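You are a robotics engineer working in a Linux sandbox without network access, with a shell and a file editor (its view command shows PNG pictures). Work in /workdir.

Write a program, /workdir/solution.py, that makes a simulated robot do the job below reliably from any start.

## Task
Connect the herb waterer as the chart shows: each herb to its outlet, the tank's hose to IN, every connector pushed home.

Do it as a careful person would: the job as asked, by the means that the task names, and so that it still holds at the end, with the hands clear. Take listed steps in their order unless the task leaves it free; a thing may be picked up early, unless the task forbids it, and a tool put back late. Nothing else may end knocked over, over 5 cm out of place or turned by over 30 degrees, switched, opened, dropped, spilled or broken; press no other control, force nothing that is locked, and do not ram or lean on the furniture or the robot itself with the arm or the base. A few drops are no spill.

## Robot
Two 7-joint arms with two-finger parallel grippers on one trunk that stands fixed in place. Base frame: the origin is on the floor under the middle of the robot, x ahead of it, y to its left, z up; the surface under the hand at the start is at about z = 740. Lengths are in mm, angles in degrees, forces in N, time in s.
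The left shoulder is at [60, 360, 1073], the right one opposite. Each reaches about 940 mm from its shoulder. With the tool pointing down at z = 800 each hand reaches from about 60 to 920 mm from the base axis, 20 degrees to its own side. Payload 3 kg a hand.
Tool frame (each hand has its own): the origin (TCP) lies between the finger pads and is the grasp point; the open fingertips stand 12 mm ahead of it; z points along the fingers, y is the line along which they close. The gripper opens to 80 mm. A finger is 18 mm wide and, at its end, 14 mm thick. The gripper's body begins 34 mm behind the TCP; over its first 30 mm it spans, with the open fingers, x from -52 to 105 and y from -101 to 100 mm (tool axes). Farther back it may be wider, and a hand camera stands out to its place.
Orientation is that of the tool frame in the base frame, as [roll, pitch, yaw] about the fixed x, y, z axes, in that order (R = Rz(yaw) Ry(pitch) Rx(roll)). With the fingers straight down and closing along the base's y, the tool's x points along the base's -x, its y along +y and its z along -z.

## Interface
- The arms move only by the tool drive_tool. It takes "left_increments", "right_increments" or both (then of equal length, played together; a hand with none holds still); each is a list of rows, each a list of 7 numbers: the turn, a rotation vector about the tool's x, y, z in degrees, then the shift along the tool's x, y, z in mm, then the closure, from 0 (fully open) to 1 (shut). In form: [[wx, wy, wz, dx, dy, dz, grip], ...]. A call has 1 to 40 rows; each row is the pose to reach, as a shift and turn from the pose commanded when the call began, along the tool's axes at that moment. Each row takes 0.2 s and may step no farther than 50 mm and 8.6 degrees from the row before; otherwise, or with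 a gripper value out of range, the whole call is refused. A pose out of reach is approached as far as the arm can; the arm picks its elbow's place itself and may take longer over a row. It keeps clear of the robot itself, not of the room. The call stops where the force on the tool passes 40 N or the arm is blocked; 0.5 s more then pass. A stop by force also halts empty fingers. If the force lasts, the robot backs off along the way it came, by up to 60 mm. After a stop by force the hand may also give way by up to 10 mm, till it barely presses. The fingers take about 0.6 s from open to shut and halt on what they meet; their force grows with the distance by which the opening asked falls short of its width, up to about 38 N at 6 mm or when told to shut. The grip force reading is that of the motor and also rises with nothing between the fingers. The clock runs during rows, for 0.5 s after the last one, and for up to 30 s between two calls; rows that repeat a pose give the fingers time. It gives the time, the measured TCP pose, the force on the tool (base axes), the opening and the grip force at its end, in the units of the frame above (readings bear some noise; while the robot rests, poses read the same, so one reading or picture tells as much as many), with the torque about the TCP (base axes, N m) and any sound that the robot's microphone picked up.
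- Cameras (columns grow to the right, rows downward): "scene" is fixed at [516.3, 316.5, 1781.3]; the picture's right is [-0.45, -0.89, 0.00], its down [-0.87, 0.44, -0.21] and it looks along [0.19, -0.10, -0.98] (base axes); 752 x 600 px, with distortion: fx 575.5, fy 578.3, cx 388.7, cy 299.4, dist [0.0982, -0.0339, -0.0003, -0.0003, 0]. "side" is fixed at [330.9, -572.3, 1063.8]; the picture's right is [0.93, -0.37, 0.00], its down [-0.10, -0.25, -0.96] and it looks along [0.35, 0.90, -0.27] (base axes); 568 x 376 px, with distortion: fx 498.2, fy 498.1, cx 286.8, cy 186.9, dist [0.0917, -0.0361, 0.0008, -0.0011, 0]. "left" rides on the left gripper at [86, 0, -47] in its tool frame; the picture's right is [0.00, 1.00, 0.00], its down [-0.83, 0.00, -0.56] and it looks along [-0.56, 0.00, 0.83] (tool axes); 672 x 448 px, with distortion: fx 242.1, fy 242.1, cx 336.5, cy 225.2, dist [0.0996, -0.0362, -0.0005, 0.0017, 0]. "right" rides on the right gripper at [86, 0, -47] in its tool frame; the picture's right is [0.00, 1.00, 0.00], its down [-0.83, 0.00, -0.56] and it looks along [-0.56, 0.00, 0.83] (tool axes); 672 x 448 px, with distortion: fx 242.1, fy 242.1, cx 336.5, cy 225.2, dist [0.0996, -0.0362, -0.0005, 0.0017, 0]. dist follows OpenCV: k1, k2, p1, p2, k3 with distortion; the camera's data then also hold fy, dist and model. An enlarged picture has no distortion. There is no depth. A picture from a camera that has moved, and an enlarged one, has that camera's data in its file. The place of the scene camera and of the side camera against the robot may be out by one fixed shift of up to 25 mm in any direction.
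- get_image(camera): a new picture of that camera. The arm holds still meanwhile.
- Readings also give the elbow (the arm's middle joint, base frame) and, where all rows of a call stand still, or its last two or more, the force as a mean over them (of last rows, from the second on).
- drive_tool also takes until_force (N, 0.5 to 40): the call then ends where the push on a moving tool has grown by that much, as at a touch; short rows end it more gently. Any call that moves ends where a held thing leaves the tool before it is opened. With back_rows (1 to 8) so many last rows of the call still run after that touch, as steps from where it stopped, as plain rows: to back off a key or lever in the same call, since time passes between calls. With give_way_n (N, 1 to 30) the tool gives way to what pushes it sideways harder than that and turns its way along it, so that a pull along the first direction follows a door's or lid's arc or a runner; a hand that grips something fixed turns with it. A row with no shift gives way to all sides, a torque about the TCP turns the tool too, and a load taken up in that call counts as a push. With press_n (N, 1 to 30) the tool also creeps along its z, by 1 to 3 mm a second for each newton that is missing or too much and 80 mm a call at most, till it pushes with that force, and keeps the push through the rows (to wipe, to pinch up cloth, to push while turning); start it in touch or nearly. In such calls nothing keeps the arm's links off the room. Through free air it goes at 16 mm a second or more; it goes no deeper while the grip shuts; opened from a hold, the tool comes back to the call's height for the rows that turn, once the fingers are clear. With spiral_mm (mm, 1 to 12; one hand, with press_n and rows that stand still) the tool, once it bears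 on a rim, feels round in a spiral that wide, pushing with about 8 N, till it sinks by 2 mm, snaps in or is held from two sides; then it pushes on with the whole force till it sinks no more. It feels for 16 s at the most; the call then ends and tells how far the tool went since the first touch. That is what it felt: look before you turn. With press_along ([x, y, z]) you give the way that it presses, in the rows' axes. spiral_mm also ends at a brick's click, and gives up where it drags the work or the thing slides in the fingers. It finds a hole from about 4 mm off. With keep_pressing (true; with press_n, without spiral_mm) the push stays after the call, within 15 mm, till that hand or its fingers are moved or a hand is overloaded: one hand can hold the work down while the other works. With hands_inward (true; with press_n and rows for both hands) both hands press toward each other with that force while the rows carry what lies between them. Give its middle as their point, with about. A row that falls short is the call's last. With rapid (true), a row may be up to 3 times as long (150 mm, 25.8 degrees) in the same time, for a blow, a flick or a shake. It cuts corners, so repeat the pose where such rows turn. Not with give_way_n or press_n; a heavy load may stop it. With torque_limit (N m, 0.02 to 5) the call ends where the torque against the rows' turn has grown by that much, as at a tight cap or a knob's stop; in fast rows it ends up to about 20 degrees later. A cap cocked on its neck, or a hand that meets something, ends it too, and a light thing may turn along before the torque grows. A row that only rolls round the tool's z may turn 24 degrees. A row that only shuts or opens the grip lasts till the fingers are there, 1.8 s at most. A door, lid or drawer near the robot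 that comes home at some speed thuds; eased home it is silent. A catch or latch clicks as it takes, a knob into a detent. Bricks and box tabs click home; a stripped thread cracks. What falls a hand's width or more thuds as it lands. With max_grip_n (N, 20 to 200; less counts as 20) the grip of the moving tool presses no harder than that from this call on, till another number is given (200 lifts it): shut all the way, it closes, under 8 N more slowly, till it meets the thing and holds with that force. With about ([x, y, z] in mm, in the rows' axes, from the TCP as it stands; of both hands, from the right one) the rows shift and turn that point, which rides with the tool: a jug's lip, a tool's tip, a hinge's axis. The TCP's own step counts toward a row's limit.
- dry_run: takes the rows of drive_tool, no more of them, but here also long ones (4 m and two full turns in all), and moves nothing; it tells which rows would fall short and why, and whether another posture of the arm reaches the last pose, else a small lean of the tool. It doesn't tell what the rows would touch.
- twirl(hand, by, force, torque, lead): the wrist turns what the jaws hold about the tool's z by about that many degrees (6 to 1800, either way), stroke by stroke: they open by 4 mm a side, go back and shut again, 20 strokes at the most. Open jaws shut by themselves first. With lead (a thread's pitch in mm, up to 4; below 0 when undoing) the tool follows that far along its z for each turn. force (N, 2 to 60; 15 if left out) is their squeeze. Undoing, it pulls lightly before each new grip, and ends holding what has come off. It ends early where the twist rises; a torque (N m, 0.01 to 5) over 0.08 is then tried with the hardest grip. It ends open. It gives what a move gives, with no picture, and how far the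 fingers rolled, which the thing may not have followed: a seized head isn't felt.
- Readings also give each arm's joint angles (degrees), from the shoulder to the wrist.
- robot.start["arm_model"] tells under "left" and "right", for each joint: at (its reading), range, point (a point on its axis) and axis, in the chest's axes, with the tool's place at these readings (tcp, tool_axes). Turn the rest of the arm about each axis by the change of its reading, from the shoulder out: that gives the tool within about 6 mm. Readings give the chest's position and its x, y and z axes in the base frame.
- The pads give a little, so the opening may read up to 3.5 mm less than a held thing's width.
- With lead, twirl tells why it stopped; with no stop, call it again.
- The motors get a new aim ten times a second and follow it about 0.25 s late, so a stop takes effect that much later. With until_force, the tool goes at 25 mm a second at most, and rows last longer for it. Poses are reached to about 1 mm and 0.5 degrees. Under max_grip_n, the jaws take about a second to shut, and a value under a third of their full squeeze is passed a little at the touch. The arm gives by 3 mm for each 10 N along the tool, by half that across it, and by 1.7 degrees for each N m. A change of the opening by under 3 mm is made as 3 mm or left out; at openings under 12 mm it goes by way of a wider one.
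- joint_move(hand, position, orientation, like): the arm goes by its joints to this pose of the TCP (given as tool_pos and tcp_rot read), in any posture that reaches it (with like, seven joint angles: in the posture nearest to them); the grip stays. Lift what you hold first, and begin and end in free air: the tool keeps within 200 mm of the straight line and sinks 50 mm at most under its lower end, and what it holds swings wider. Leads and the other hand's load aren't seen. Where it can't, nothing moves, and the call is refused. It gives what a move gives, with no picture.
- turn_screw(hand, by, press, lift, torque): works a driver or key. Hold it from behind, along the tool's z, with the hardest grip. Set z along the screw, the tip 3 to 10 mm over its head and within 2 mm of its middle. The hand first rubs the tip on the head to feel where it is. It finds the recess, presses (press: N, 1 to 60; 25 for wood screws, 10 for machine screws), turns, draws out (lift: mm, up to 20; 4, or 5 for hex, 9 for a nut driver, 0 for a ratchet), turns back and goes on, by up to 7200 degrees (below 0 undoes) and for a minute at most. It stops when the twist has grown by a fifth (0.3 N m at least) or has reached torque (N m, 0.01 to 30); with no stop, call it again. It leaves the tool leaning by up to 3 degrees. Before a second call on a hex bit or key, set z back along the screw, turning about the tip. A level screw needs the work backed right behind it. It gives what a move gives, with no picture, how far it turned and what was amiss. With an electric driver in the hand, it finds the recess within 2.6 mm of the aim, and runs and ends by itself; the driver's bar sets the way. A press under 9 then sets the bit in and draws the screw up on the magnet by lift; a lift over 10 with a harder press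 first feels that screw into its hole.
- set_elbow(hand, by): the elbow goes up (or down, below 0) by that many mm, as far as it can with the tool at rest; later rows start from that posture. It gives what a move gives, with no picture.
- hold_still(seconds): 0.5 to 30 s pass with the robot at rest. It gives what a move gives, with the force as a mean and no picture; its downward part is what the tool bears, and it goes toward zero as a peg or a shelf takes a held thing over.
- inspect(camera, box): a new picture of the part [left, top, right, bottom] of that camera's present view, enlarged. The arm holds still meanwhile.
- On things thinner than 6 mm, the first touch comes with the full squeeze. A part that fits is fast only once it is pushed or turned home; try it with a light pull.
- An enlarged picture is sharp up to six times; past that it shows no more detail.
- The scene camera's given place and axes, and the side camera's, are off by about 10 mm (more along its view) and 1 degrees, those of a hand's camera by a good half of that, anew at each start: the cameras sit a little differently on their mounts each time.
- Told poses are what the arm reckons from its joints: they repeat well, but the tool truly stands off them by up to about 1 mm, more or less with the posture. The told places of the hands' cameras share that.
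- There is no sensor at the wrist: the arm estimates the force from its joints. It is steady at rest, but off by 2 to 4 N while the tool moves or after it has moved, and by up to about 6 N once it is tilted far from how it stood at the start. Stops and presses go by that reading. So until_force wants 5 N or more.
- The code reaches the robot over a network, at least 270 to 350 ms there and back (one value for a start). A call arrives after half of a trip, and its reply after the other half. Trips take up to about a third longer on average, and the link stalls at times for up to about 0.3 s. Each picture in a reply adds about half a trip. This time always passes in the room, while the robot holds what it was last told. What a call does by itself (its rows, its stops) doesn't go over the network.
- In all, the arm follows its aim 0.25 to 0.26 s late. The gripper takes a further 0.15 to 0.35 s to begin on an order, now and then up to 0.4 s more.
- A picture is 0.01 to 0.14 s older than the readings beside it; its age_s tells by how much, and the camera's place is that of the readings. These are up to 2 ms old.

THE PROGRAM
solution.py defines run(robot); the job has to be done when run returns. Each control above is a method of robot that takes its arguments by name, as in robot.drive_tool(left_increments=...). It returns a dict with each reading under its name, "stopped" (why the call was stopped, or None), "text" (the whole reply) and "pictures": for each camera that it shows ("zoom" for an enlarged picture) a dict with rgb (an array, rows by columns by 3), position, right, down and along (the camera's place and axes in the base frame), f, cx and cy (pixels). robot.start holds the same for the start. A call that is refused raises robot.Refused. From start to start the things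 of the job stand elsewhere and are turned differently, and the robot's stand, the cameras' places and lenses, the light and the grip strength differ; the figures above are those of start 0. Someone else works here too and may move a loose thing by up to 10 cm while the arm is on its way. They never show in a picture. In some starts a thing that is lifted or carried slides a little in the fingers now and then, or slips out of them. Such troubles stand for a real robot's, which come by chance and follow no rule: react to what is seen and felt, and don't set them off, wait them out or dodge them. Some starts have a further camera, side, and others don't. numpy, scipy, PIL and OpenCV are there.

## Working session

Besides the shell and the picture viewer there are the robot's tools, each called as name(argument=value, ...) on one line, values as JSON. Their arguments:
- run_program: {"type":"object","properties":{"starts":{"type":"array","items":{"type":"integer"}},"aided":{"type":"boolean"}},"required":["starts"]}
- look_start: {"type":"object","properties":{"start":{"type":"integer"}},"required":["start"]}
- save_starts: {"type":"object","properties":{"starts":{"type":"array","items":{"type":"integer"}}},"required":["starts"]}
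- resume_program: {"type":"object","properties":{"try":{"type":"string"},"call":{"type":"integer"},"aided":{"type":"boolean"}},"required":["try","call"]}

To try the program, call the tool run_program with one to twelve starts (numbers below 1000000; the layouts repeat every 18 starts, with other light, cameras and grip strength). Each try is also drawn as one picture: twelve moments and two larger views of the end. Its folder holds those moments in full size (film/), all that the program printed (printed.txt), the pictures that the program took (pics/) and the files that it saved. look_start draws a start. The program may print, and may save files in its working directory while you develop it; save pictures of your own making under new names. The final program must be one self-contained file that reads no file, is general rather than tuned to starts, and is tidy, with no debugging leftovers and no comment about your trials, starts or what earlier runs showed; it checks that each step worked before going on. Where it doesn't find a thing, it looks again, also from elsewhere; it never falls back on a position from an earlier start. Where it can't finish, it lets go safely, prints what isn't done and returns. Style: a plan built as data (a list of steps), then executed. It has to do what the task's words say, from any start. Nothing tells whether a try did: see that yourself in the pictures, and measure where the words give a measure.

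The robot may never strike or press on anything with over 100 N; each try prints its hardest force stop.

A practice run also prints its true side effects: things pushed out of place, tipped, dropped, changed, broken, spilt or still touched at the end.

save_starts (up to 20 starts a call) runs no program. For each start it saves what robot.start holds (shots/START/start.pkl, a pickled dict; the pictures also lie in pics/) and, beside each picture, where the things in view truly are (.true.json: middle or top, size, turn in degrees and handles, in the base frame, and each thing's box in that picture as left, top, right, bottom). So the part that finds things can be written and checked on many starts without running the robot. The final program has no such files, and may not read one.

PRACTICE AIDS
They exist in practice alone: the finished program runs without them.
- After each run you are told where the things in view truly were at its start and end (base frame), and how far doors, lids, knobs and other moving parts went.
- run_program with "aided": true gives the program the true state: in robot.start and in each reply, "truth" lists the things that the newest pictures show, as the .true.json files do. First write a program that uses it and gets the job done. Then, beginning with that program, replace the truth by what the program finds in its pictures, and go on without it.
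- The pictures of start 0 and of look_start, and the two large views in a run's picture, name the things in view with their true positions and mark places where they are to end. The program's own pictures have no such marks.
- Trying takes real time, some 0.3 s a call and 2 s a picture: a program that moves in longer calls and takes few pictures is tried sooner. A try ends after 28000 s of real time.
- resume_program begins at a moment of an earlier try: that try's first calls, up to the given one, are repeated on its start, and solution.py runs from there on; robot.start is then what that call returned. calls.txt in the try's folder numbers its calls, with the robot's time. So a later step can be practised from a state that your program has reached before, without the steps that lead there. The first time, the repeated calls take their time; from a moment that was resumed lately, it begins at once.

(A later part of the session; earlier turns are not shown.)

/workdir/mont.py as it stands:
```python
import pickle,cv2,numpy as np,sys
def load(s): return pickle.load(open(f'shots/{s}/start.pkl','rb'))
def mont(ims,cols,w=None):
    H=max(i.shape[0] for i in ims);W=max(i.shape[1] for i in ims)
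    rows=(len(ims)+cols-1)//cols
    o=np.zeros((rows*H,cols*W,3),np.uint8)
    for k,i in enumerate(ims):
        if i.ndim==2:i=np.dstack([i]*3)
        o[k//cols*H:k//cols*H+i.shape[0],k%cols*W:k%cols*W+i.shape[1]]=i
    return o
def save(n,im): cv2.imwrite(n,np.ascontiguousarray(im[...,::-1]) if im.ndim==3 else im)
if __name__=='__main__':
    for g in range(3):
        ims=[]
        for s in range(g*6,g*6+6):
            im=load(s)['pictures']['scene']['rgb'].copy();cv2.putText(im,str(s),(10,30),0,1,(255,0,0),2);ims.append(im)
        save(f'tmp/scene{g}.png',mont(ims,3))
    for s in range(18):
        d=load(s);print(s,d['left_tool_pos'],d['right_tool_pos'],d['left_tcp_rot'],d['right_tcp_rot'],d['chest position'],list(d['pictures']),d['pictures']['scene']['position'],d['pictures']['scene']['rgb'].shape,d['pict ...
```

```bash
cd /workdir; cat > mm.py <<'E'
import sys,cv2
from mont import *
# usage: mm.py out cols scale files...
out,cols,sc=sys.argv[1],int(sys.argv[2]),float(sys.argv[3])
ims=[]
for f in sys.argv[4:]:
    im=cv2.imread(f)[...,::-1].copy()
    if sc!=1: im=cv2.resize(im,None,fx=sc,fy=sc,interpolation=cv2.INTER_AREA if sc<1 else cv2.INTER_CUBIC)
    cv2.putText(im,f.split('/')[-1][:-4],(5,16),0,.5,(255,255,0),1);ims.append(im)
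save(out,mont(ims,cols))
E
P=runs/002_start0/pics; python3 mm.py tmp/a.png 3 1 $P/003_right.png $P/004_zoom.png $P/007_right.png $P/008_zoom.png $P/010_zoom.png $P/014_right.png $P/015_zoom.png $P/022_right.png $P/024_zoom.png; grep -n "right_opening\|dry\|short" runs/002_start0/printed.txt | cut -c1-400; tail -1 runs/002_start0/printed.txt | cut -c1-900
```

```text
14:right_opening: 80.0
34:right_opening: 80.0
56:right_opening: 80.0
80:right_opening: 80.0
100:right_opening: 80.0
125:right_opening: 0.0
145:right_opening: 15.9
155:{'stopped': None, 'text': 'right hand would fall short: row 1 (row 1: the arm is stretched; short by 322.0 mm and 0.0 degrees; no clear posture reaches the last pose from here)', 'right hand would fall short': 'row 1 (row 1: the arm is stretched; short by 322.0 mm and 0.0 degrees; no clear posture reaches the last pose from here)', 'truth': [{'name': 'black tube', 'centre': [531.0, 295.0, 743.
{'stopped': None, 'text': 'right hand would fall short: row 1 (row 1: the arm is stretched; short by 322.0 mm and 0.0 degrees; no clear posture reaches the last pose from here)', 'right hand would fall short': 'row 1 (row 1: the arm is stretched; short by 322.0 mm and 0.0 degrees; no clear posture reaches the last pose from here)', 'truth': [{'name': 'black tube', 'centre': [531.0, 295.0, 743.0], 'corners': [[536.0, 19.0, 748.0], [526.0, 571.0, 748.0], [526.0, 571.0, 748.0], [536.0, 19.0, 748.0]], 'top_z': 748.0}, {'name': 'green connector', 'centre': [526.0, 592.0, 748.0], 'size': [15.0, 15.0, 46.0], 'yaw': 169.0, 'tilt': 90, 'foot_top_z': [740.0, 755.0]}, {'name': 'green connector', 'centre': [536.0, -2.0, 748.0], 'size': [15.0, 15.0, 46.0], 'yaw': 177.0, 'tilt': 90, 'foot_top_z': [740.0, 755.0]}, {'name': 'black tube', 'centre': [590.0, 303.0, 745.0],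 'corners': [[580.0, 30.0, 749.0],
```

View /workdir/tmp/a.png

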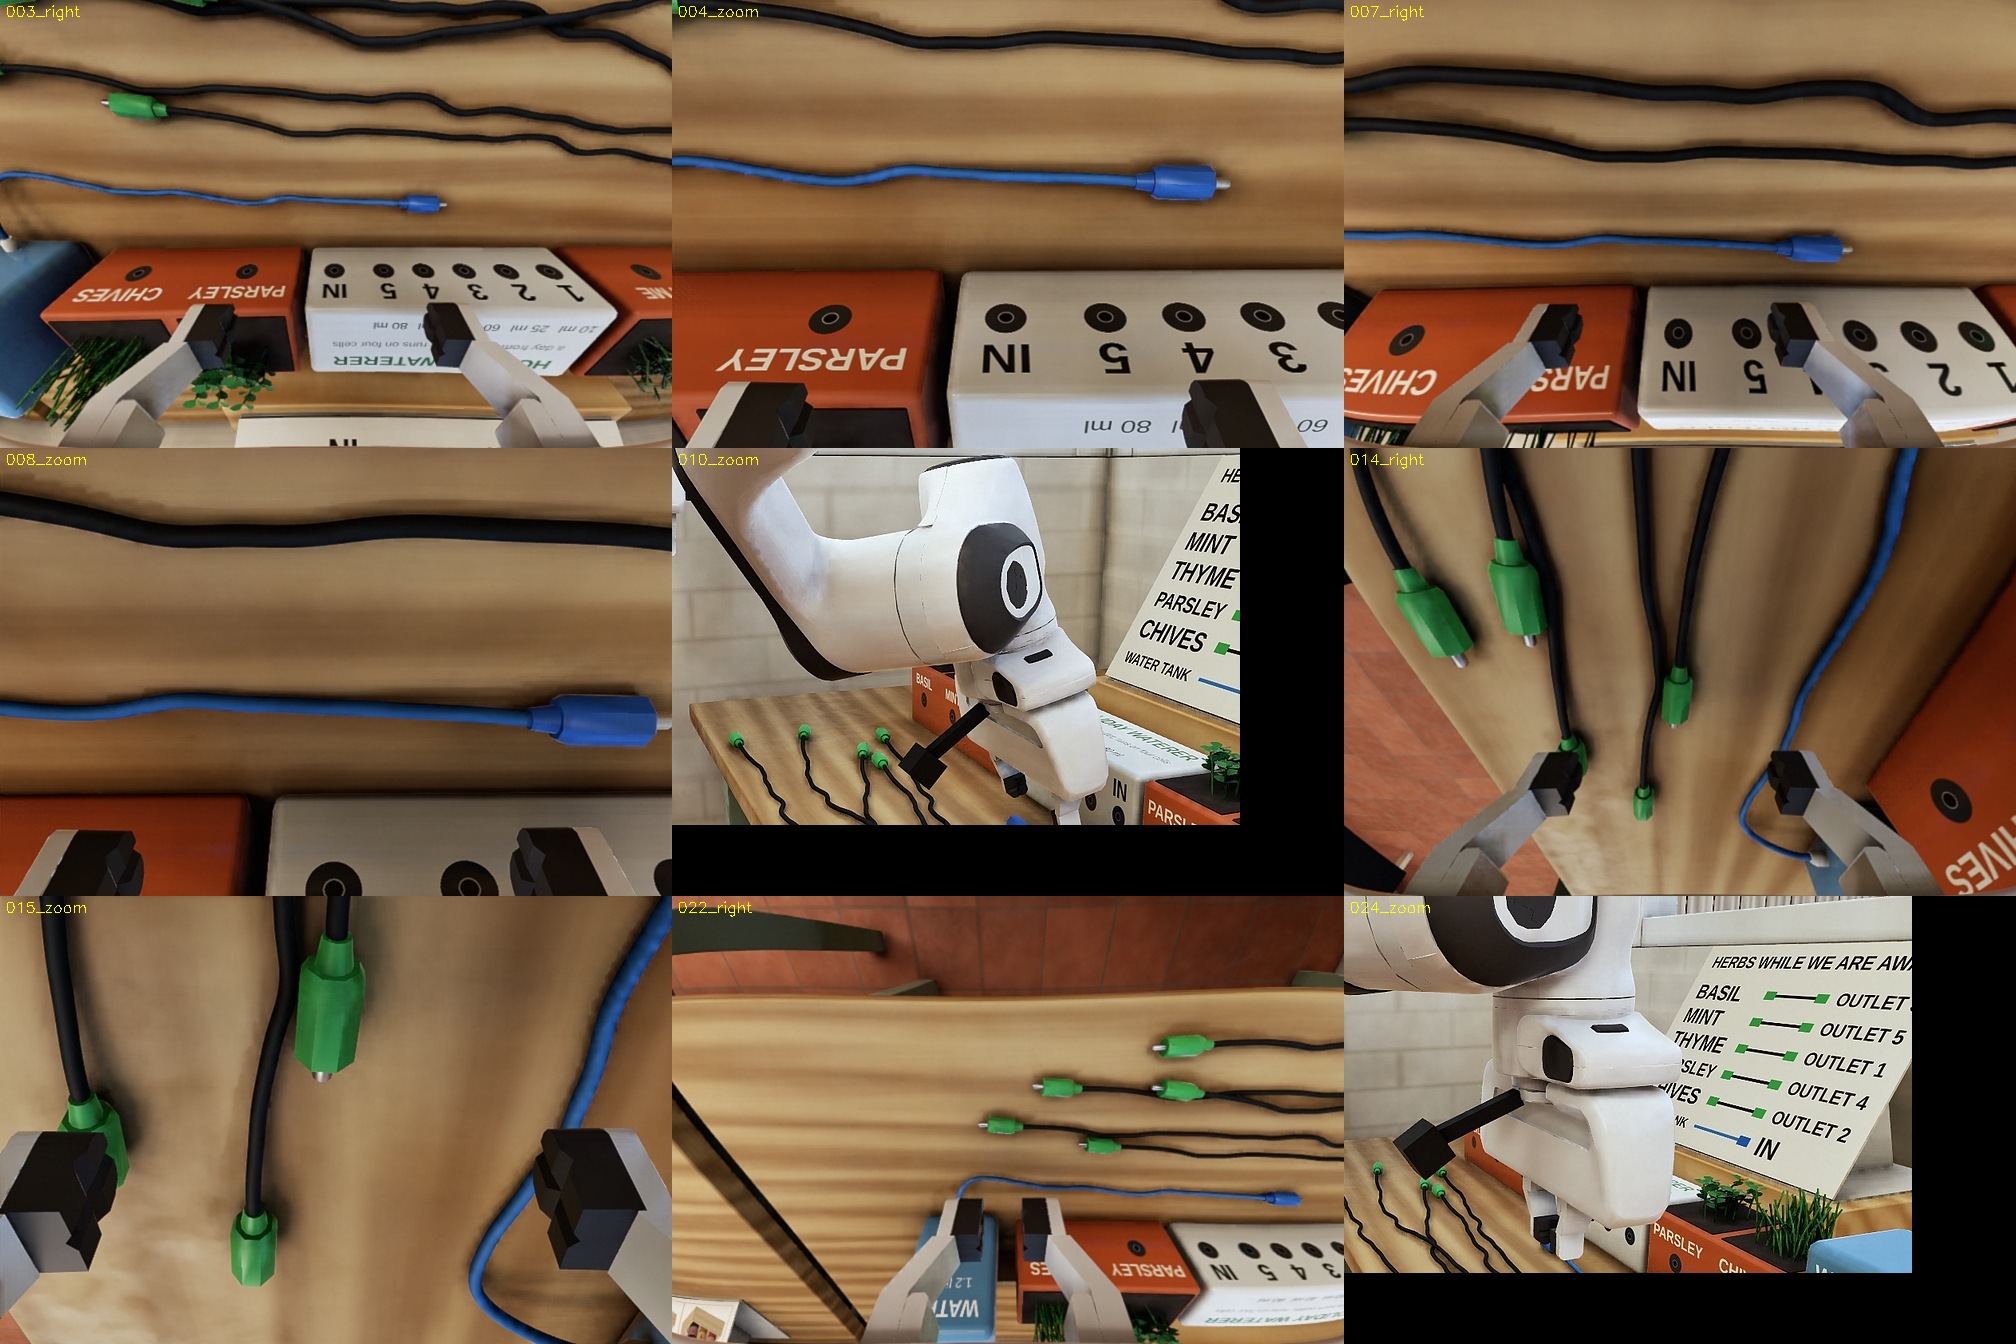

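```bash
cd /workdir; cat > geo.py <<'E'
import json,cv2,numpy as np
from mont import *
def loadpic(f):
    f=f[:-4] if f.endswith('.png') else f
    p=json.load(open(f+'.json'))
    p={k:(np.array(v) if isinstance(v,list) else v) for k,v in p.items()}
    p['rgb']=cv2.imread(f+'.png')[...,::-1].copy();return p
def K(p): return np.array([[p['f'],0,p['cx']],[0,p.get('fy',p['f']),p['cy']],[0,0,1.]])
def D(p): return np.array(p.get('dist',np.zeros(5)),float)
def A(p): return np.array([p['right'],p['down'],p['along']],float)
def rays(p,uv):
    n=cv2.undistortPoints(np.array(uv,float).reshape(-1,1,2),K(p),D(p)).reshape(-1,2)
    d=np.c_[n,np.ones(len(n))]@A(p);return d/np.linalg.norm(d,axis=1)[:,None]
def proj(p,X):
    c=(np.array(X,float).reshape(-1,3)-p['position'])@A(p).T
    return cv2.projectPoints(c,np.zeros(3),np.zeros(3),K(p),D(p))[0].reshape(-1,2)
def onz(p,uv,z):
    d=rays(p,uv);return p['position']+d*((z-p['position'][2])/d[:,2])[:,None]
def onx(p,uv,x):
    d=rays(p,uv);return p['position']+d*((x-p['position'][0])/d[:,0])[:,None]
def tri(obs):
    M=np.zeros((3,3));b=np.zeros(3)
    for p,uv in obs:
        d=rays(p,[uv])[0];P=np.eye(3)-np.outer(d,d);M+=P;b+=P@p['position']
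    return np.linalg.solve(M,b)
def ortho(p,o,u,v,W,H,s):
    g=np.mgrid[0:H,0:W].reshape(2,-1).T
    X=np.array(o)+g[:,1:2]*s*np.array(u)+g[:,0:1]*s*np.array(v)
    uv=proj(p,X).reshape(H,W,2).astype(np.float32)
    return cv2.remap(p['rgb'],uv[...,0],uv[...,1],cv2.INTER_CUBIC)
E
cat > t1.py <<'E'
from geo import *
np.set_printoptions(precision=1,suppress=True)
P='runs/002_start0/pics/'
a,b,c,z=[loadpic(P+n) for n in('003_right','007_right','022_right','004_zoom')]
for n,ua,ub in [('chives',(138,273),(64,339)),('IN',(334,271),(334,332)),('5',(383,271),(402,332)),('3',(465,271),(517,335)),('2',(507,271),(574,335)),('1',(549,272),(631,337))]:
    print(n,tri([(a,ua),(b,ub)]))
print(onz(a,[(320,249),(540,249),(100,250),(290,249)],740))
print(onx(a,[(320,249),(320,308),(246,271),(644,271)],770))
im=ortho(a,[771,400,840],[0,-1,0],[0,0,-1],1800,330,1/3)
im2=ortho(b,[771,400,840],[0,-1,0],[0,0,-1],1800,330,1/3)
im3=ortho(z,[760,250,748],[0,-1,0],[-1,0,0],1800,500,1/10)
save('tmp/a.png',np.vstack([im,im2,im3]))
E
python3 t1.py
```

```text
chives [783.6 -85.1 776.5]
IN [783.8  98.  775.8]
5 [783.8 146.  775.5]
3 [781.8 222.5 776.4]
2 [782.2 260.5 775.5]
1 [781.3 296.2 776.9]
[[ 785.9   82.1  740. ]
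 [ 784.2  314.8  740. ]
 [ 785.8 -148.3  740. ]
 [ 785.8   49.   740. ]]
[[770.   83.8 759. ]
 [770.   87.7 828.5]
 [770.   19.4 789. ]
 [770.  363.7 786. ]]
```

View /workdir/tmp/a.png

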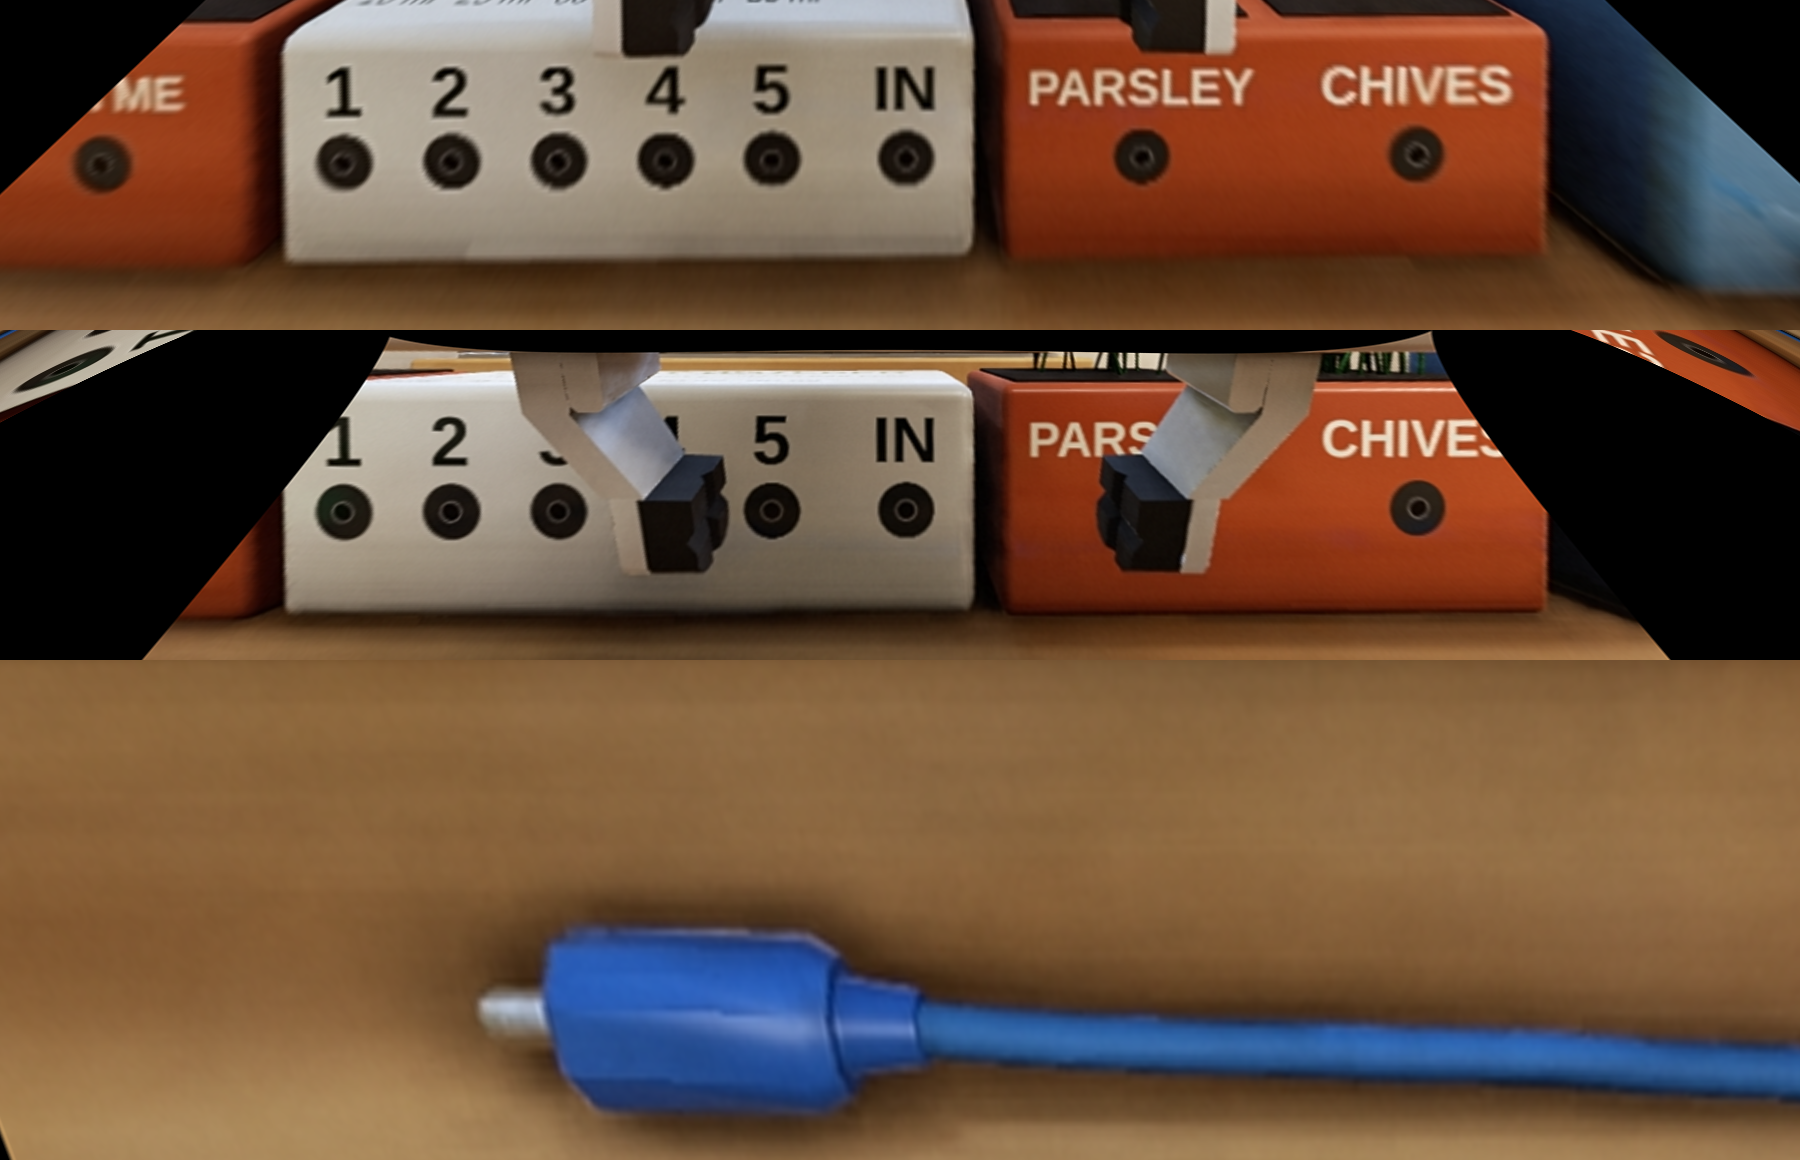

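```bash
cd /workdir; cat > exlib.py <<'E'
import numpy as np, pickle, time, cv2
from scipy.spatial.transform import Rotation as Rot
np.set_printoptions(precision=2,suppress=True,linewidth=200)
def ori(yaw=0,tilt=0,roll=0):
    return (Rot.from_euler('z',yaw,degrees=True)*Rot.from_euler('x',roll,degrees=True)*Rot.from_euler('y',-tilt,degrees=True)).as_matrix()@np.diag([-1.,1,-1])
def K(p): return np.array([[p['f'],0,p['cx']],[0,p.get('fy',p['f']),p['cy']],[0,0,1.]])
def D(p): return np.array(p.get('dist',np.zeros(5)),float)
def A(p): return np.array([p['right'],p['down'],p['along']],float)
def proj(p,X):
    c=(np.array(X,float).reshape(-1,3)-p['position'])@A(p).T
    return cv2.projectPoints(c,np.zeros(3),np.zeros(3),K(p),D(p))[0].reshape(-1,2)
class X:
    def __init__(s,robot):
        s.rb=robot; s.r=robot.start; s.g={'left':0.,'right':0.}; s.log=[]; s.truth=robot.start.get('truth'); s.last={}
        if 'left_tool_pos' not in s.r: s.r=robot.hold_still(seconds=0.5)
        for h in s.g: s.g[h]=0. if s.r[h+'_opening']>70 else 1.
    def pose(s,h): return np.array(s.r[h+'_tool_pos'],float), Rot.from_euler('xyz',s.r[h+'_tcp_rot'],degrees=True).as_matrix()
    def show(s,h,tag=''):
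        r=s.r; known=('left','right','chest','clock')
        extra=[l for l in r['text'].split('\n') if not l.startswith(known)]
        print(tag,r['clock'],h,r[h+'_tool_pos'],r[h+'_tcp_rot'],'F',r[h+'_force'],'M',r[h+'_moment'],'o',r[h+'_opening'],r[h+'_finger_force'],r['stopped'],extra)
    def drive(s,h,rows,tag='',**kw):
        s.r=s.rb.drive_tool(**{h+'_increments':[[float(x) for x in r] for r in rows]},**kw); s.show(h,tag)
        if 'truth' in s.r: s.truth=s.r['truth']
    def go(s,h,p,R=None,g=None,v=40,w_=7,hold=0,tag='',**kw):
        if g is not None: s.g[h]=g
        p0,R0=s.pose(h)
        if R is None: R=R0
        d=R0.T@(np.array(p)-p0); w=Rot.from_matrix(R0.T@R).as_rotvec(degrees=True)
        n=int(max(np.linalg.norm(d)/v,np.linalg.norm(w)/w_))+1
        rows=[[*(w*k/n),*(d*k/n),s.g[h]] for k in range(1,n+1)]
        s.drive(h,rows+[rows[-1]]*hold,tag,**kw)
    def rel(s,h,d,n=1,hold=0,tag='',**kw):
        d=s.pose(h)[1].T@np.array(d,float)
        rows=[[0,0,0,*(d*k/n),s.g[h]] for k in range(1,n+1)]
        s.drive(h,rows+[rows[-1]]*hold,tag,**kw)
    def grip(s,h,opening,**kw):
        s.g[h]=1-opening/80; s.drive(h,[[0,0,0,0,0,0,s.g[h]]]*3,'grip',**kw)
    def pic(s,c,box=None,tag=''):
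        r=s.rb.get_image(camera=c) if box is None else s.rb.inspect(camera=c,box=[int(b) for b in box])
        p=list(r['pictures'].values())[0]
        if 'truth' in r: s.truth=r['truth']
        if box is None: s.last[c]=p
        s.log.append(dict(cam=c,tag=tag,pic=p,r={k:v for k,v in s.r.items() if k not in('pictures','truth')},truth=s.truth)); return p
    def zoom(s,c,X,k,tag='',fresh=True):
        p=s.pic(c,tag=tag+'_full') if fresh else s.last[c]
        u,v=proj(p,X)[0]; H,W=p['rgb'].shape[:2]; w,h=W/k/2,H/k/2
        u=np.clip(u,w,W-w);v=np.clip(v,h,H-h)
        return s.pic(c,[u-w,v-h,u+w,v+h],tag)
    def dump(s): pickle.dump(s.log,open('log.pkl','wb'))
E
cat > ex.py <<'E'
def run(robot):
    x=X(robot)
    try:
        x.go('right',[450,-400,1000],ori())
        h='left'
        for p,R in [([640,200,900],ori(0,0)),([680,200,830],ori(0,20)),([660,330,860],ori(-35,10)),([660,60,860],ori(35,10)),([660,450,860],ori(0,10)),([650,200,900],ori(0,-20)),([650,200,870],ori(0,10,25)),([650,200,870],ori(0,10,-25))]:
            x.go(h,p,R,hold=2); x.pic(h,tag='cal'); x.zoom(h,[783,200,776],2,'calz',False)
        x.go(h,[735,98,800],ori(0,20),hold=2); x.zoom(h,[783,98,776],6,'sock')
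        x.go(h,[700,185,860],ori(0,20),g=1-36/80)
        x.go(h,[700,185,860],ori(88,20))
        c=np.array([724,185,747.5])
        x.go(h,c+[0,-10,50],ori(88,20),hold=2); x.zoom(h,c,3,'pre')
        x.go(h,c+[0,-4,9],ori(88,20),v=12,hold=2); x.zoom(h,c,3,'at')
        x.grip(h,0); x.zoom(h,c,4,'held'); x.zoom('side',c,5,'held')
        x.go(h,c+[-20,-20,60],ori(88,20),v=20)
        x.go(h,[700,98,800],ori(0,20),v=20,hold=2); x.zoom(h,x.pose(h)[0],4,'held2'); x.zoom('side',x.pose(h)[0]+[0,0,20],4,'held2')
        x.go(h,[730,98,784],ori(0,20),v=20,hold=2); x.zoom(h,x.pose(h)[0],4,'held3'); x.zoom('side',x.pose(h)[0]+[0,0,20],4,'held3')
    finally: x.dump()
E
cat exlib.py ex.py > solution.py
```

```text
(no output)
```

run_program(starts=[0], aided=true)

```text
start 0: the program ran to its end; ended at 62 s after 52 calls; force stops 1, the hardest at 50 N; side effects: none; picture: runs/003_start0/film.png
truly, at the start (base frame, mm): black tube middle [531.0, 295.0, 743.0]; green connector middle [526.0, 592.0, 748.0], turned 169.0 degrees; green connector middle [536.0, -2.0, 748.0], turned 177.0 degrees; black tube middle [590.0, 303.0, 745.0]; green connector middle [615.0, 595.0, 748.0], turned -1.0 degrees; green connector middle [576.0, 9.0, 748.0], turned -158.0 degrees; black tube middle [601.0, 196.0, 743.0]; green connector middle [662.0, 485.0, 748.0], turned 122.0 degrees; green connector middle [571.0, -98.0, 748.0], turned 154.0 degrees; black tube middle [641.0, 144.0, 743.0]; green connector middle [668.0, 439.0, 748.0], turned 160.0 degrees; green connector middle [614.0, -152.0, 748.0], turned 170.0 degrees; black tube middle [673.0, 249.0, 743.0]; green connector middle [707.0, 544.0, 748.0], turned 153.0 degrees; green connector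 middle [642.0, -46.0, 748.0], turned 163.0 degrees; blue hose middle [717.0, -43.0, 745.0]
truly, at the end (base frame, mm): black tube middle [531.0, 295.0, 743.0]; green connector middle [526.0, 592.0, 748.0], turned 169.0 degrees; green connector middle [536.0, -2.0, 748.0], turned 177.0 degrees; black tube middle [590.0, 303.0, 745.0]; green connector middle [615.0, 595.0, 748.0], turned -1.0 degrees; green connector middle [576.0, 9.0, 748.0], turned -158.0 degrees; black tube middle [601.0, 196.0, 743.0]; green connector middle [662.0, 485.0, 748.0], turned 122.0 degrees; green connector middle [571.0, -98.0, 748.0], turned 154.0 degrees; black tube middle [641.0, 144.0, 743.0]; green connector middle [668.0, 439.0, 748.0], turned 160.0 degrees; green connector middle [614.0, -152.0, 748.0], turned 170.0 degrees; black tube middle [673.0, 249.0, 743.0]; green connector middle [707.0, 544.0, 748.0], turned 153.0 degrees; green connector middle [642.0, -46.0, 748.0], turned 163.0 degrees; blue hose middle [717.0, -43.0, 745.0]
2] o 80.0 0.2 None []
 6.0 left [640.0, 200.2, 900.0] [180.0, 0.0, 180.0] F [-0.7, -0.4, 0.3] M [0.05, -0.1, 0.03] o 80.0 0.1 None []
 9.0 left [680.2, 200.1, 830.0] [179.9, 19.8, -179.9] F [-0.3, -0.2, 0.3] M [-0.1, 0.06, -0.08] o 80.0 0.1 None []
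 12.4 left [659.5, 330.1, 860.5] [180.0, 10.2, 144.9] F [-0.1, -0.3, -0.4] M [-0.04, 0.02, -0.1] o 80.0 0.1 None []
 16.8 left [660.6, 59.6, 859.5] [179.8, 10.2, -145.2] F [0.3, 1.0, -1.0] M [-0.11, 0.08, -0.13] o 80.0 0.1 None []
 21.0 left [659.1, 450.0, 857.8] [-179.8, 10.2, -179.9] F [-0.1, -0.5, -0.3] M [0.0, -0.04, -0.09] o 80.0 0.2 None []
 24.6 left [650.1, 200.4, 900.7] [179.9, -20.1, -179.8] F [-0.1, -0.2, -0.6] M [0.18, -0.13, -0.1] o 80.0 0.1 None []
 28.0 left [650.3, 199.7, 870.1] [155.0, 8.9, 175.5] F [-1.3, -0.5, 1.3] M [0.04, -0.03, -0.22] o 80.0 0.1 None []
 31.8 left [649.7, 199.8, 869.5] [-154.9, 9.0, -175.6] F [0.2, -1.2, -1.8] M [-0.17, 0.03, -0.04] o 80.0 0.2 None []
 34.8 left [735.7, 98.2, 800.7] [-179.9, 20.3, 180.0] F [-1.8, -0.7, -0.1] M [0.13, 0.05, -0.13] o 80.0 0.1 None []
 38.0 left [699.9, 184.8, 860.9] [179.9, 20.0, -180.0] F [-0.8, -0.7, 0.1] M [0.02, 0.02, 0.03] o 35.6 0.1 None []
 41.5 left [699.7, 184.8, 859.6] [179.6, 19.8, -92.2] F [-0.4, 0.4, -0.1] M [0.0, -0.08, -0.2] o 35.6 0.1 None []
 43.9 left [725.1, 175.7, 797.6] [-179.7, 20.1, -92.0] F [-1.5, 0.1, 0.6] M [0.1, -0.2, -0.07] o 35.6 0.0 None []
 46.4 left [729.5, 174.2, 792.3] [-174.6, 17.9, -90.7] F [-0.9, -0.3, 3.1] M [-0.07, -0.23, 0.02] o 35.6 0.0 stopped in row 4 (left hand): the force on the tool passed its limit at 50 N (the readings are from after the stop); the commanded pose is now the measured one ['stops so far: 1, the hardest at 50 N', 'stopped in row 4 (left hand): the force on the tool passed its limit at 50 N (the readings are from after the stop); the commanded pose is now the measured one']
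grip 49.2 left [728.6, 174.6, 792.8] [-175.1, 18.2, -90.8] F [1.0, -0.2, 2.5] M [-0.05, -0.16, 0.02] o 0.0 29.0 None ['stops so far: 1, the hardest at 50 N']
 52.4 left [703.8, 164.5, 806.6] [179.8, 20.3, -92.0] F [-0.3, -0.3, 0.1] M [0.11, -0.09, -0.11] o 0.0 29.3 None ['stops so far: 1, the hardest at 50 N']
 56.2 left [700.3, 98.3, 800.5] [-179.9, 19.8, 180.0] F [-0.6, -0.2, -0.7] M [0.02, -0.06, 0.01] o 0.0 29.5 None ['stops so far: 1, the hardest at 50 N']
 59.8 left [729.5, 98.9, 783.6] [-179.7, 20.1, -179.8] F [-0.8, 1.0, 0.2] M [-0.12, 0.07, -0.13] o 0.0 29.3 None ['stops so far: 1, the hardest at 50 N']
```

```bash
cd /workdir; ls runs/003_start0; cat > lg.py <<'E'
import sys,pickle,cv2
from mont import *
# usage: lg.py run cols scale tagprefix...
L=pickle.load(open(sys.argv[1]+'/log.pkl','rb'))
cols,sc=int(sys.argv[2]),float(sys.argv[3]);ims=[]
for i,e in enumerate(L):
    if e['tag'] in sys.argv[4:] or str(i) in sys.argv[4:]:
        im=e['pic']['rgb'].copy()
        if sc!=1: im=cv2.resize(im,None,fx=sc,fy=sc,interpolation=cv2.INTER_AREA if sc<1 else cv2.INTER_CUBIC)
        cv2.putText(im,f"{i} {e['cam']} {e['tag']}",(5,16),0,.5,(255,255,0),1);ims.append(im)
save('tmp/a.png',mont(ims,cols))
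E
python3 lg.py runs/003_start0 3 0.9 sock pre at_full held held2 
```

```text
calls.txt
film
film.png
log.pkl
pics
printed.txt
solution.py
```

View /workdir/tmp/a.png

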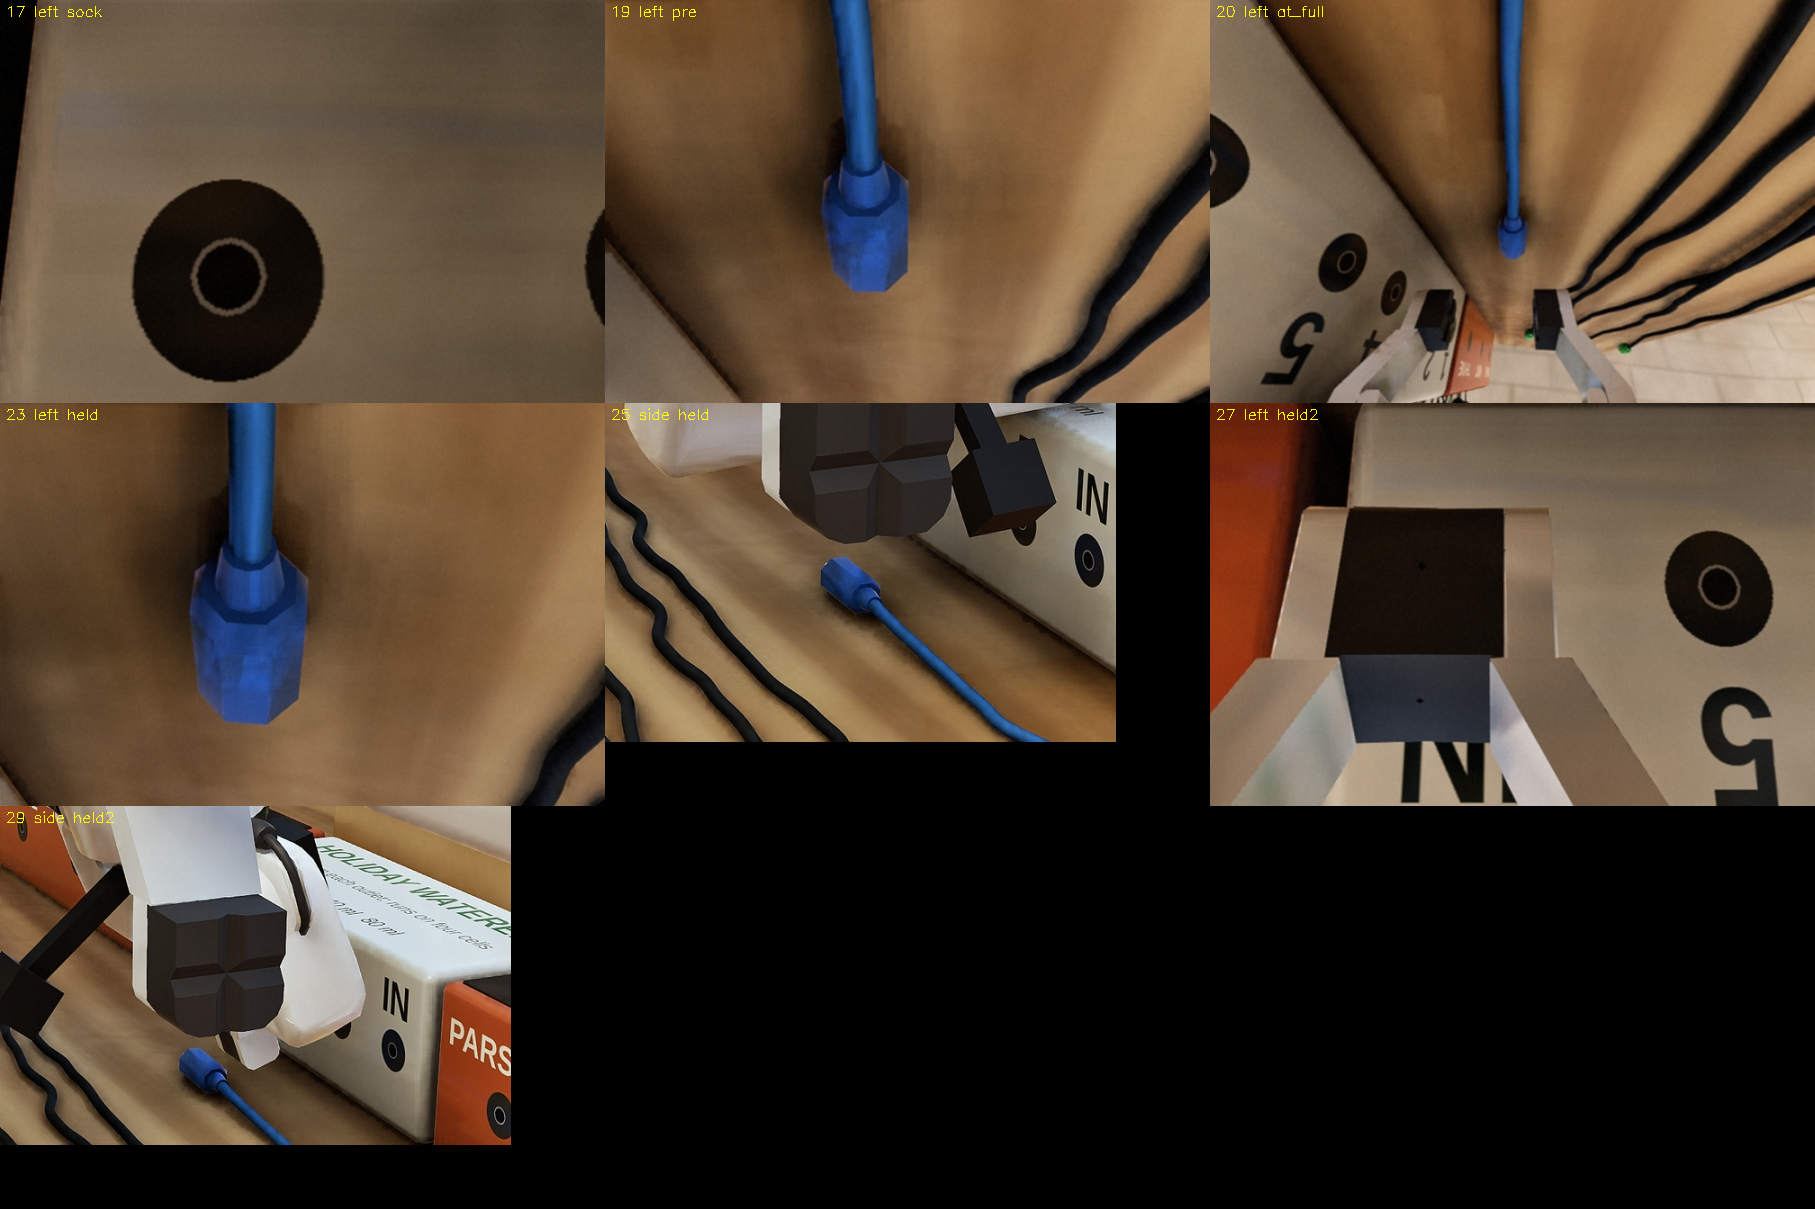

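```bash
cd /workdir; cat > t2.py <<'E'
from geo import *
import pickle
from scipy.spatial.transform import Rotation as Rot
from scipy.optimize import least_squares
from scipy import ndimage as ndi
np.set_printoptions(precision=2,suppress=True,linewidth=200)
L=pickle.load(open('runs/003_start0/log.pkl','rb'))
def tool(r,h): return np.array(r[h+'_tool_pos']),Rot.from_euler('xyz',r[h+'_tcp_rot'],degrees=True).as_matrix()
for e in L:
    if e['cam']=='left':
        p,R=tool(e['r'],'left');q=e['pic']
        print(e['tag'],R.T@(q['position']-p),(A(q)@R)[2],(A(q)@R)[0])
ys=np.array([565,467,371,298,260,222,184,146,98,18,-85.])
S0=np.c_[np.full(11,783.),ys,np.full(11,776.)]
def disc(p,c):
    if (c-p['position'])@p['along']<30: return
    uv=proj(p,c)[0];H,W=p['rgb'].shape[:2]
    if not(10<uv[0]<W-10 and 10<uv[1]<H-10): return
    if abs((c-p['position'])@p['right'])>1.4*((c-p['position'])@p['along']): return
    v=p['rgb'].max(2).astype(np.float32)
    c=c.copy()
    im=ortho(dict(p,rgb=v),c+[0,20,20],[0,-1,0],[0,0,-1],81,81,.5)
    k=np.zeros((57,57),np.float32);yy,xx=np.mgrid[-28:29,-28:29];rr=np.hypot(yy,xx)/2
    k[rr<10]=0;k[rr>=10]=1
    m=cv2.matchTemplate(im,k,cv2.TM_CCOEFF_NORMED);j,i=np.unravel_index(m.argmax(),m.shape)
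    if m.max()<.6: return
    c=c+[0,-(i-12)/2,-(j-12)/2]
    for it in range(2):
        a=np.linspace(0,2*np.pi,48,endpoint=False);r=np.arange(6,13.6,.1)
        X=c+(r[None,:,None]*np.c_[0*a,np.cos(a),np.sin(a)][:,None,:])
        uv=proj(p,X).reshape(48,-1,2).astype(np.float32);pr=cv2.remap(v,uv[...,0],uv[...,1],cv2.INTER_LINEAR)
        lo=pr[:,:15].mean(1);hi=pr[:,-12:].mean(1)
        t=np.clip((pr-lo[:,None])/np.maximum(hi-lo,1)[:,None],0,1);e=r[-1]+.05-t.sum(1)*.1
        ok=hi-lo>.6*np.median(hi-lo)
        M=np.c_[np.ones(48),np.cos(a),np.sin(a),np.cos(2*a),np.sin(2*a)]
        s=np.linalg.lstsq(M[ok],e[ok],rcond=None)[0];res=(M@s-e)[ok].std();c=c+[0,s[1],s[2]]
    if ok.mean()<.9 or res>.2: return
    return c,s[0],res
obs=[]
for n,e in enumerate(L[:18]):
    for i,c in enumerate(S0):
        d=disc(e['pic'],c)
        if d: obs.append((n,i,A(e['pic'])@(d[0]-e['pic']['position']),d[1]))
print(len(obs),np.bincount([o[1] for o in obs]))
def res(x,obs):
    S=x[6:].reshape(-1,3);Rm=Rot.from_rotvec(x[3:6],degrees=True).as_matrix();out=[]
    for n,i,c,r in obs:
        p=L[n]['pic'];q=Rm.T@(A(p)@(S[i]-p['position'])-x[:3]);out.append((q[:2]/q[2]-c[:2]/c[2])*c[2])
    return np.r_[np.ravel(out),(S-S0).ravel()*.01]
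for sel in (lambda n:True,lambda n:n%2==0,lambda n:n%2==1):
    o=[a for a in obs if sel(a[0])]
    r=least_squares(res,np.r_[np.zeros(6),S0.ravel()],args=(o,))
    print(r.x[:6],r.fun[:-33].std());print(r.x[6:].reshape(-1,3).T)
    f=r.fun[:-33].reshape(-1,2)
    print([(n,f[[a[0]==n for a in o]].mean(0)) for n in sorted(set(a[0] for a in o))])
E
python3 t2.py
```

```text
cal [ 86.8  -0.8 -47.4] [-0.56  0.    0.83] [ 0.  1. -0.]
calz [ 86.8  -0.7 -47.4] [-0.56  0.    0.83] [ 0.  1. -0.]
cal [ 86.62  -1.15 -47.55] [-0.56  0.    0.83] [ 0.  1. -0.]
calz [ 86.49  -1.05 -47.61] [-0.56  0.    0.83] [ 0.  1. -0.]
cal [ 85.73  -1.12 -47.13] [-0.56  0.    0.83] [-0.  1. -0.]
calz [ 85.73  -1.12 -47.13] [-0.56  0.    0.83] [-0.  1. -0.]
cal [ 86.99  -0.01 -47.45] [-0.56  0.    0.83] [-0.  1. -0.]
calz [ 86.95   0.07 -47.35] [-0.56  0.    0.83] [-0.  1. -0.]
cal [ 86.58  -1.1  -47.38] [-0.56  0.    0.83] [-0.  1. -0.]
calz [ 86.58  -1.2  -47.38] [-0.56  0.    0.83] [-0.  1. -0.]
cal [ 86.35  -0.79 -47.1 ] [-0.56  0.    0.83] [ 0.  1. -0.]
calz [ 86.44  -0.69 -47.06] [-0.56  0.    0.83] [ 0.  1. -0.]
cal [ 86.46  -1.16 -47.64] [-0.56  0.    0.83] [ 0.  1. -0.]
calz [ 86.47  -1.07 -47.6 ] [-0.56  0.    0.83] [ 0.  1. -0.]
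cal [ 86.43  -0.72 -47.09] [-0.56  0.    0.83] [-0.  1. -0.]
calz [ 86.43  -0.72 -47.09] [-0.56  0.    0.83] [-0.  1. -0.]
sock_full [ 86.57  -0.78 -47.59] [-0.56  0.    0.83] [-0.  1. -0.]
sock [ 86.6   -0.68 -47.49] [-0.56  0.    0.83] [-0.  1. -0.]
pre_full [ 86.41   1.14 -47.92] [-0.56 -0.    0.83] [0. 1. 0.]
pre [ 86.53   1.14 -47.86] [-0.56 -0.    0.83] [0. 1. 0.]
at_full [ 86.31   1.04 -47.63] [-0.57  0.01  0.82] [-0.    1.   -0.01]
at [ 86.31   1.04 -47.63] [-0.57  0.01  0.82] [-0.    1.   -0.01]
held_full [ 86.44   0.69 -47.49] [-0.56  0.    0.83] [ 0.  1. -0.]
held [ 86.44   0.69 -47.49] [-0.56  0.    0.83] [ 0.  1. -0.]
held2_full [ 86.45  -0.78 -47.7 ] [-0.56  0.    0.83] [ 0.  1. -0.]
held2 [ 86.45  -0.88 -47.7 ] [-0.56  0.    0.83] [ 0.  1. -0.]
held3_full [ 86.57  -1.01 -47.44] [-0.56  0.    0.83] [-0.  1. -0.]
held3 [ 86.54  -0.91 -47.53] [-0.56  0.    0.83] [-0.  1. -0.]
66 [ 2  6  8  4  8 10 10  8  6  1  3]
[ 8.8  -5.81 -3.84 -0.15  0.23 -0.13] 0.151230448610811
[[780.1  779.34 779.53 779.4  779.34 779.32 779.31 779.4  779.33 783.97 780.75]
 [584.61 484.   384.22 299.16 261.18 223.16 185.16 147.13  98.99  13.91 -88.1 ]
 [779.54 779.84 779.87 780.01 780.04 780.07 780.07 780.05 780.05 777.66 778.88]]
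[(0, array([0.07, 0.15])), (1, array([-0.2 , -0.13])), (2, array([0.16, 0.02])), (3, array([-0.12, -0.15])), (4, array([-0.08,  0.09])), (6, array([0.05, 0.11])), (7, array([-0.05, -0.26])), (8, array([0.09, 0.04])), (9, array([-0.13, -0.02])), (10, array([0.09, 0.07])), (11, array([-0.17, -0.13])), (12, array([0.17, 0.1 ])), (13, array([-0.17, -0.21])), (14, array([0.03, 0.07])), (16, array([-0.1 ,  0.13]))]
[ 8.91 -5.93 -3.63 -0.2   0.23 -0.11] 0.09443338718370257
[[780.43 779.47 779.6  779.38 779.39 779.35 779.33 779.37 779.33 783.93 780.86]
 [584.75 484.05 384.23 299.14 261.1  223.09 185.1  147.07  99.01  14.05 -88.08]
 [779.51 779.8  779.81 779.89 779.88 779.92 779.92 779.94 779.95 777.59 778.75]]
[(0, array([-0.02,  0.04])), (2, array([ 0.04, -0.09])), (4, array([-0.07,  0.04])), (6, array([-0.03, -0.01])), (8, array([-0.  ,  0.01])), (10, array([0.02, 0.01])), (12, array([ 0.04, -0.02])), (14, array([-0.02, -0.01])), (16, array([-0.18,  0.1 ]))]
[ 8.72 -6.07 -3.66 -0.18  0.18 -0.15] 0.0259919503225152
[[783.   774.69 779.68 779.44 779.25 779.22 779.19 779.49 779.41 783.   783.  ]
 [565.   472.13 384.05 299.   261.08 223.07 185.1  147.03  98.9   18.   -85.  ]
 [776.   782.54 779.8  779.97 780.04 780.08 780.12 779.98 780.09 776.   776.  ]]
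[(1, array([-0.01,  0.  ])), (3, array([0.02, 0.01])), (7, array([ 0.02, -0.02])), (9, array([0., 0.])), (11, array([-0.02,  0.02])), (13, array([ 0.01, -0.01]))]
```

```bash
cd /workdir; cat > ex.py <<'E'
def run(robot):
    x=X(robot)
    try:
        h='left'
        x.go(h,[520,200,900],ori(0,0),g=1-30/80)
        x.go('right',[520,-100,960],ori(90,56),hold=2); x.zoom('right',[520,200,960],2.2,'prof')
        x.go('right',[450,-250,1050],ori())
        x.go(h,[615,560,880],ori(76,0),hold=2); x.zoom(h,[615,595,747.5],6,'top0')
        x.go(h,[640,595,830],ori(0,-30),hold=2); x.zoom(h,[615,595,747.5],4,'top')
        x.go(h,[615,560,880],ori(76,0))
        c=np.array([615,595,747.5]); a=np.array([np.cos(np.radians(76)),np.sin(np.radians(76)),0])
        x.go(h,c-10*a+[0,0,50],ori(76,20),hold=2); x.zoom(h,c,3,'pre')
        x.go(h,c-0*a+[0,0,7.5],ori(76,20),v=12,hold=2); x.zoom(h,c,4,'at')
        x.grip(h,0); x.zoom(h,c,4,'held')
        x.go(h,c+[0,-20,60],ori(76,20),v=20)
        x.go(h,[700,484,800],ori(0,20),v=20,hold=2); x.zoom(h,x.pose(h)[0],4,'held2'); x.zoom('side',x.pose(h)[0]+[0,0,20],6,'held2')
        x.go(h,[735,484,787.5],ori(0,20),v=20,hold=2); x.zoom(h,x.pose(h)[0],4,'held3'); x.zoom('side',x.pose(h)[0]+[0,0,20],6,'held3')
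        print([t for t in x.truth if t['name']=='green connector' and t['centre'][2]>770])
    finally: x.dump()
E
cat exlib.py ex.py > solution.py
```

```text
(no output)
```

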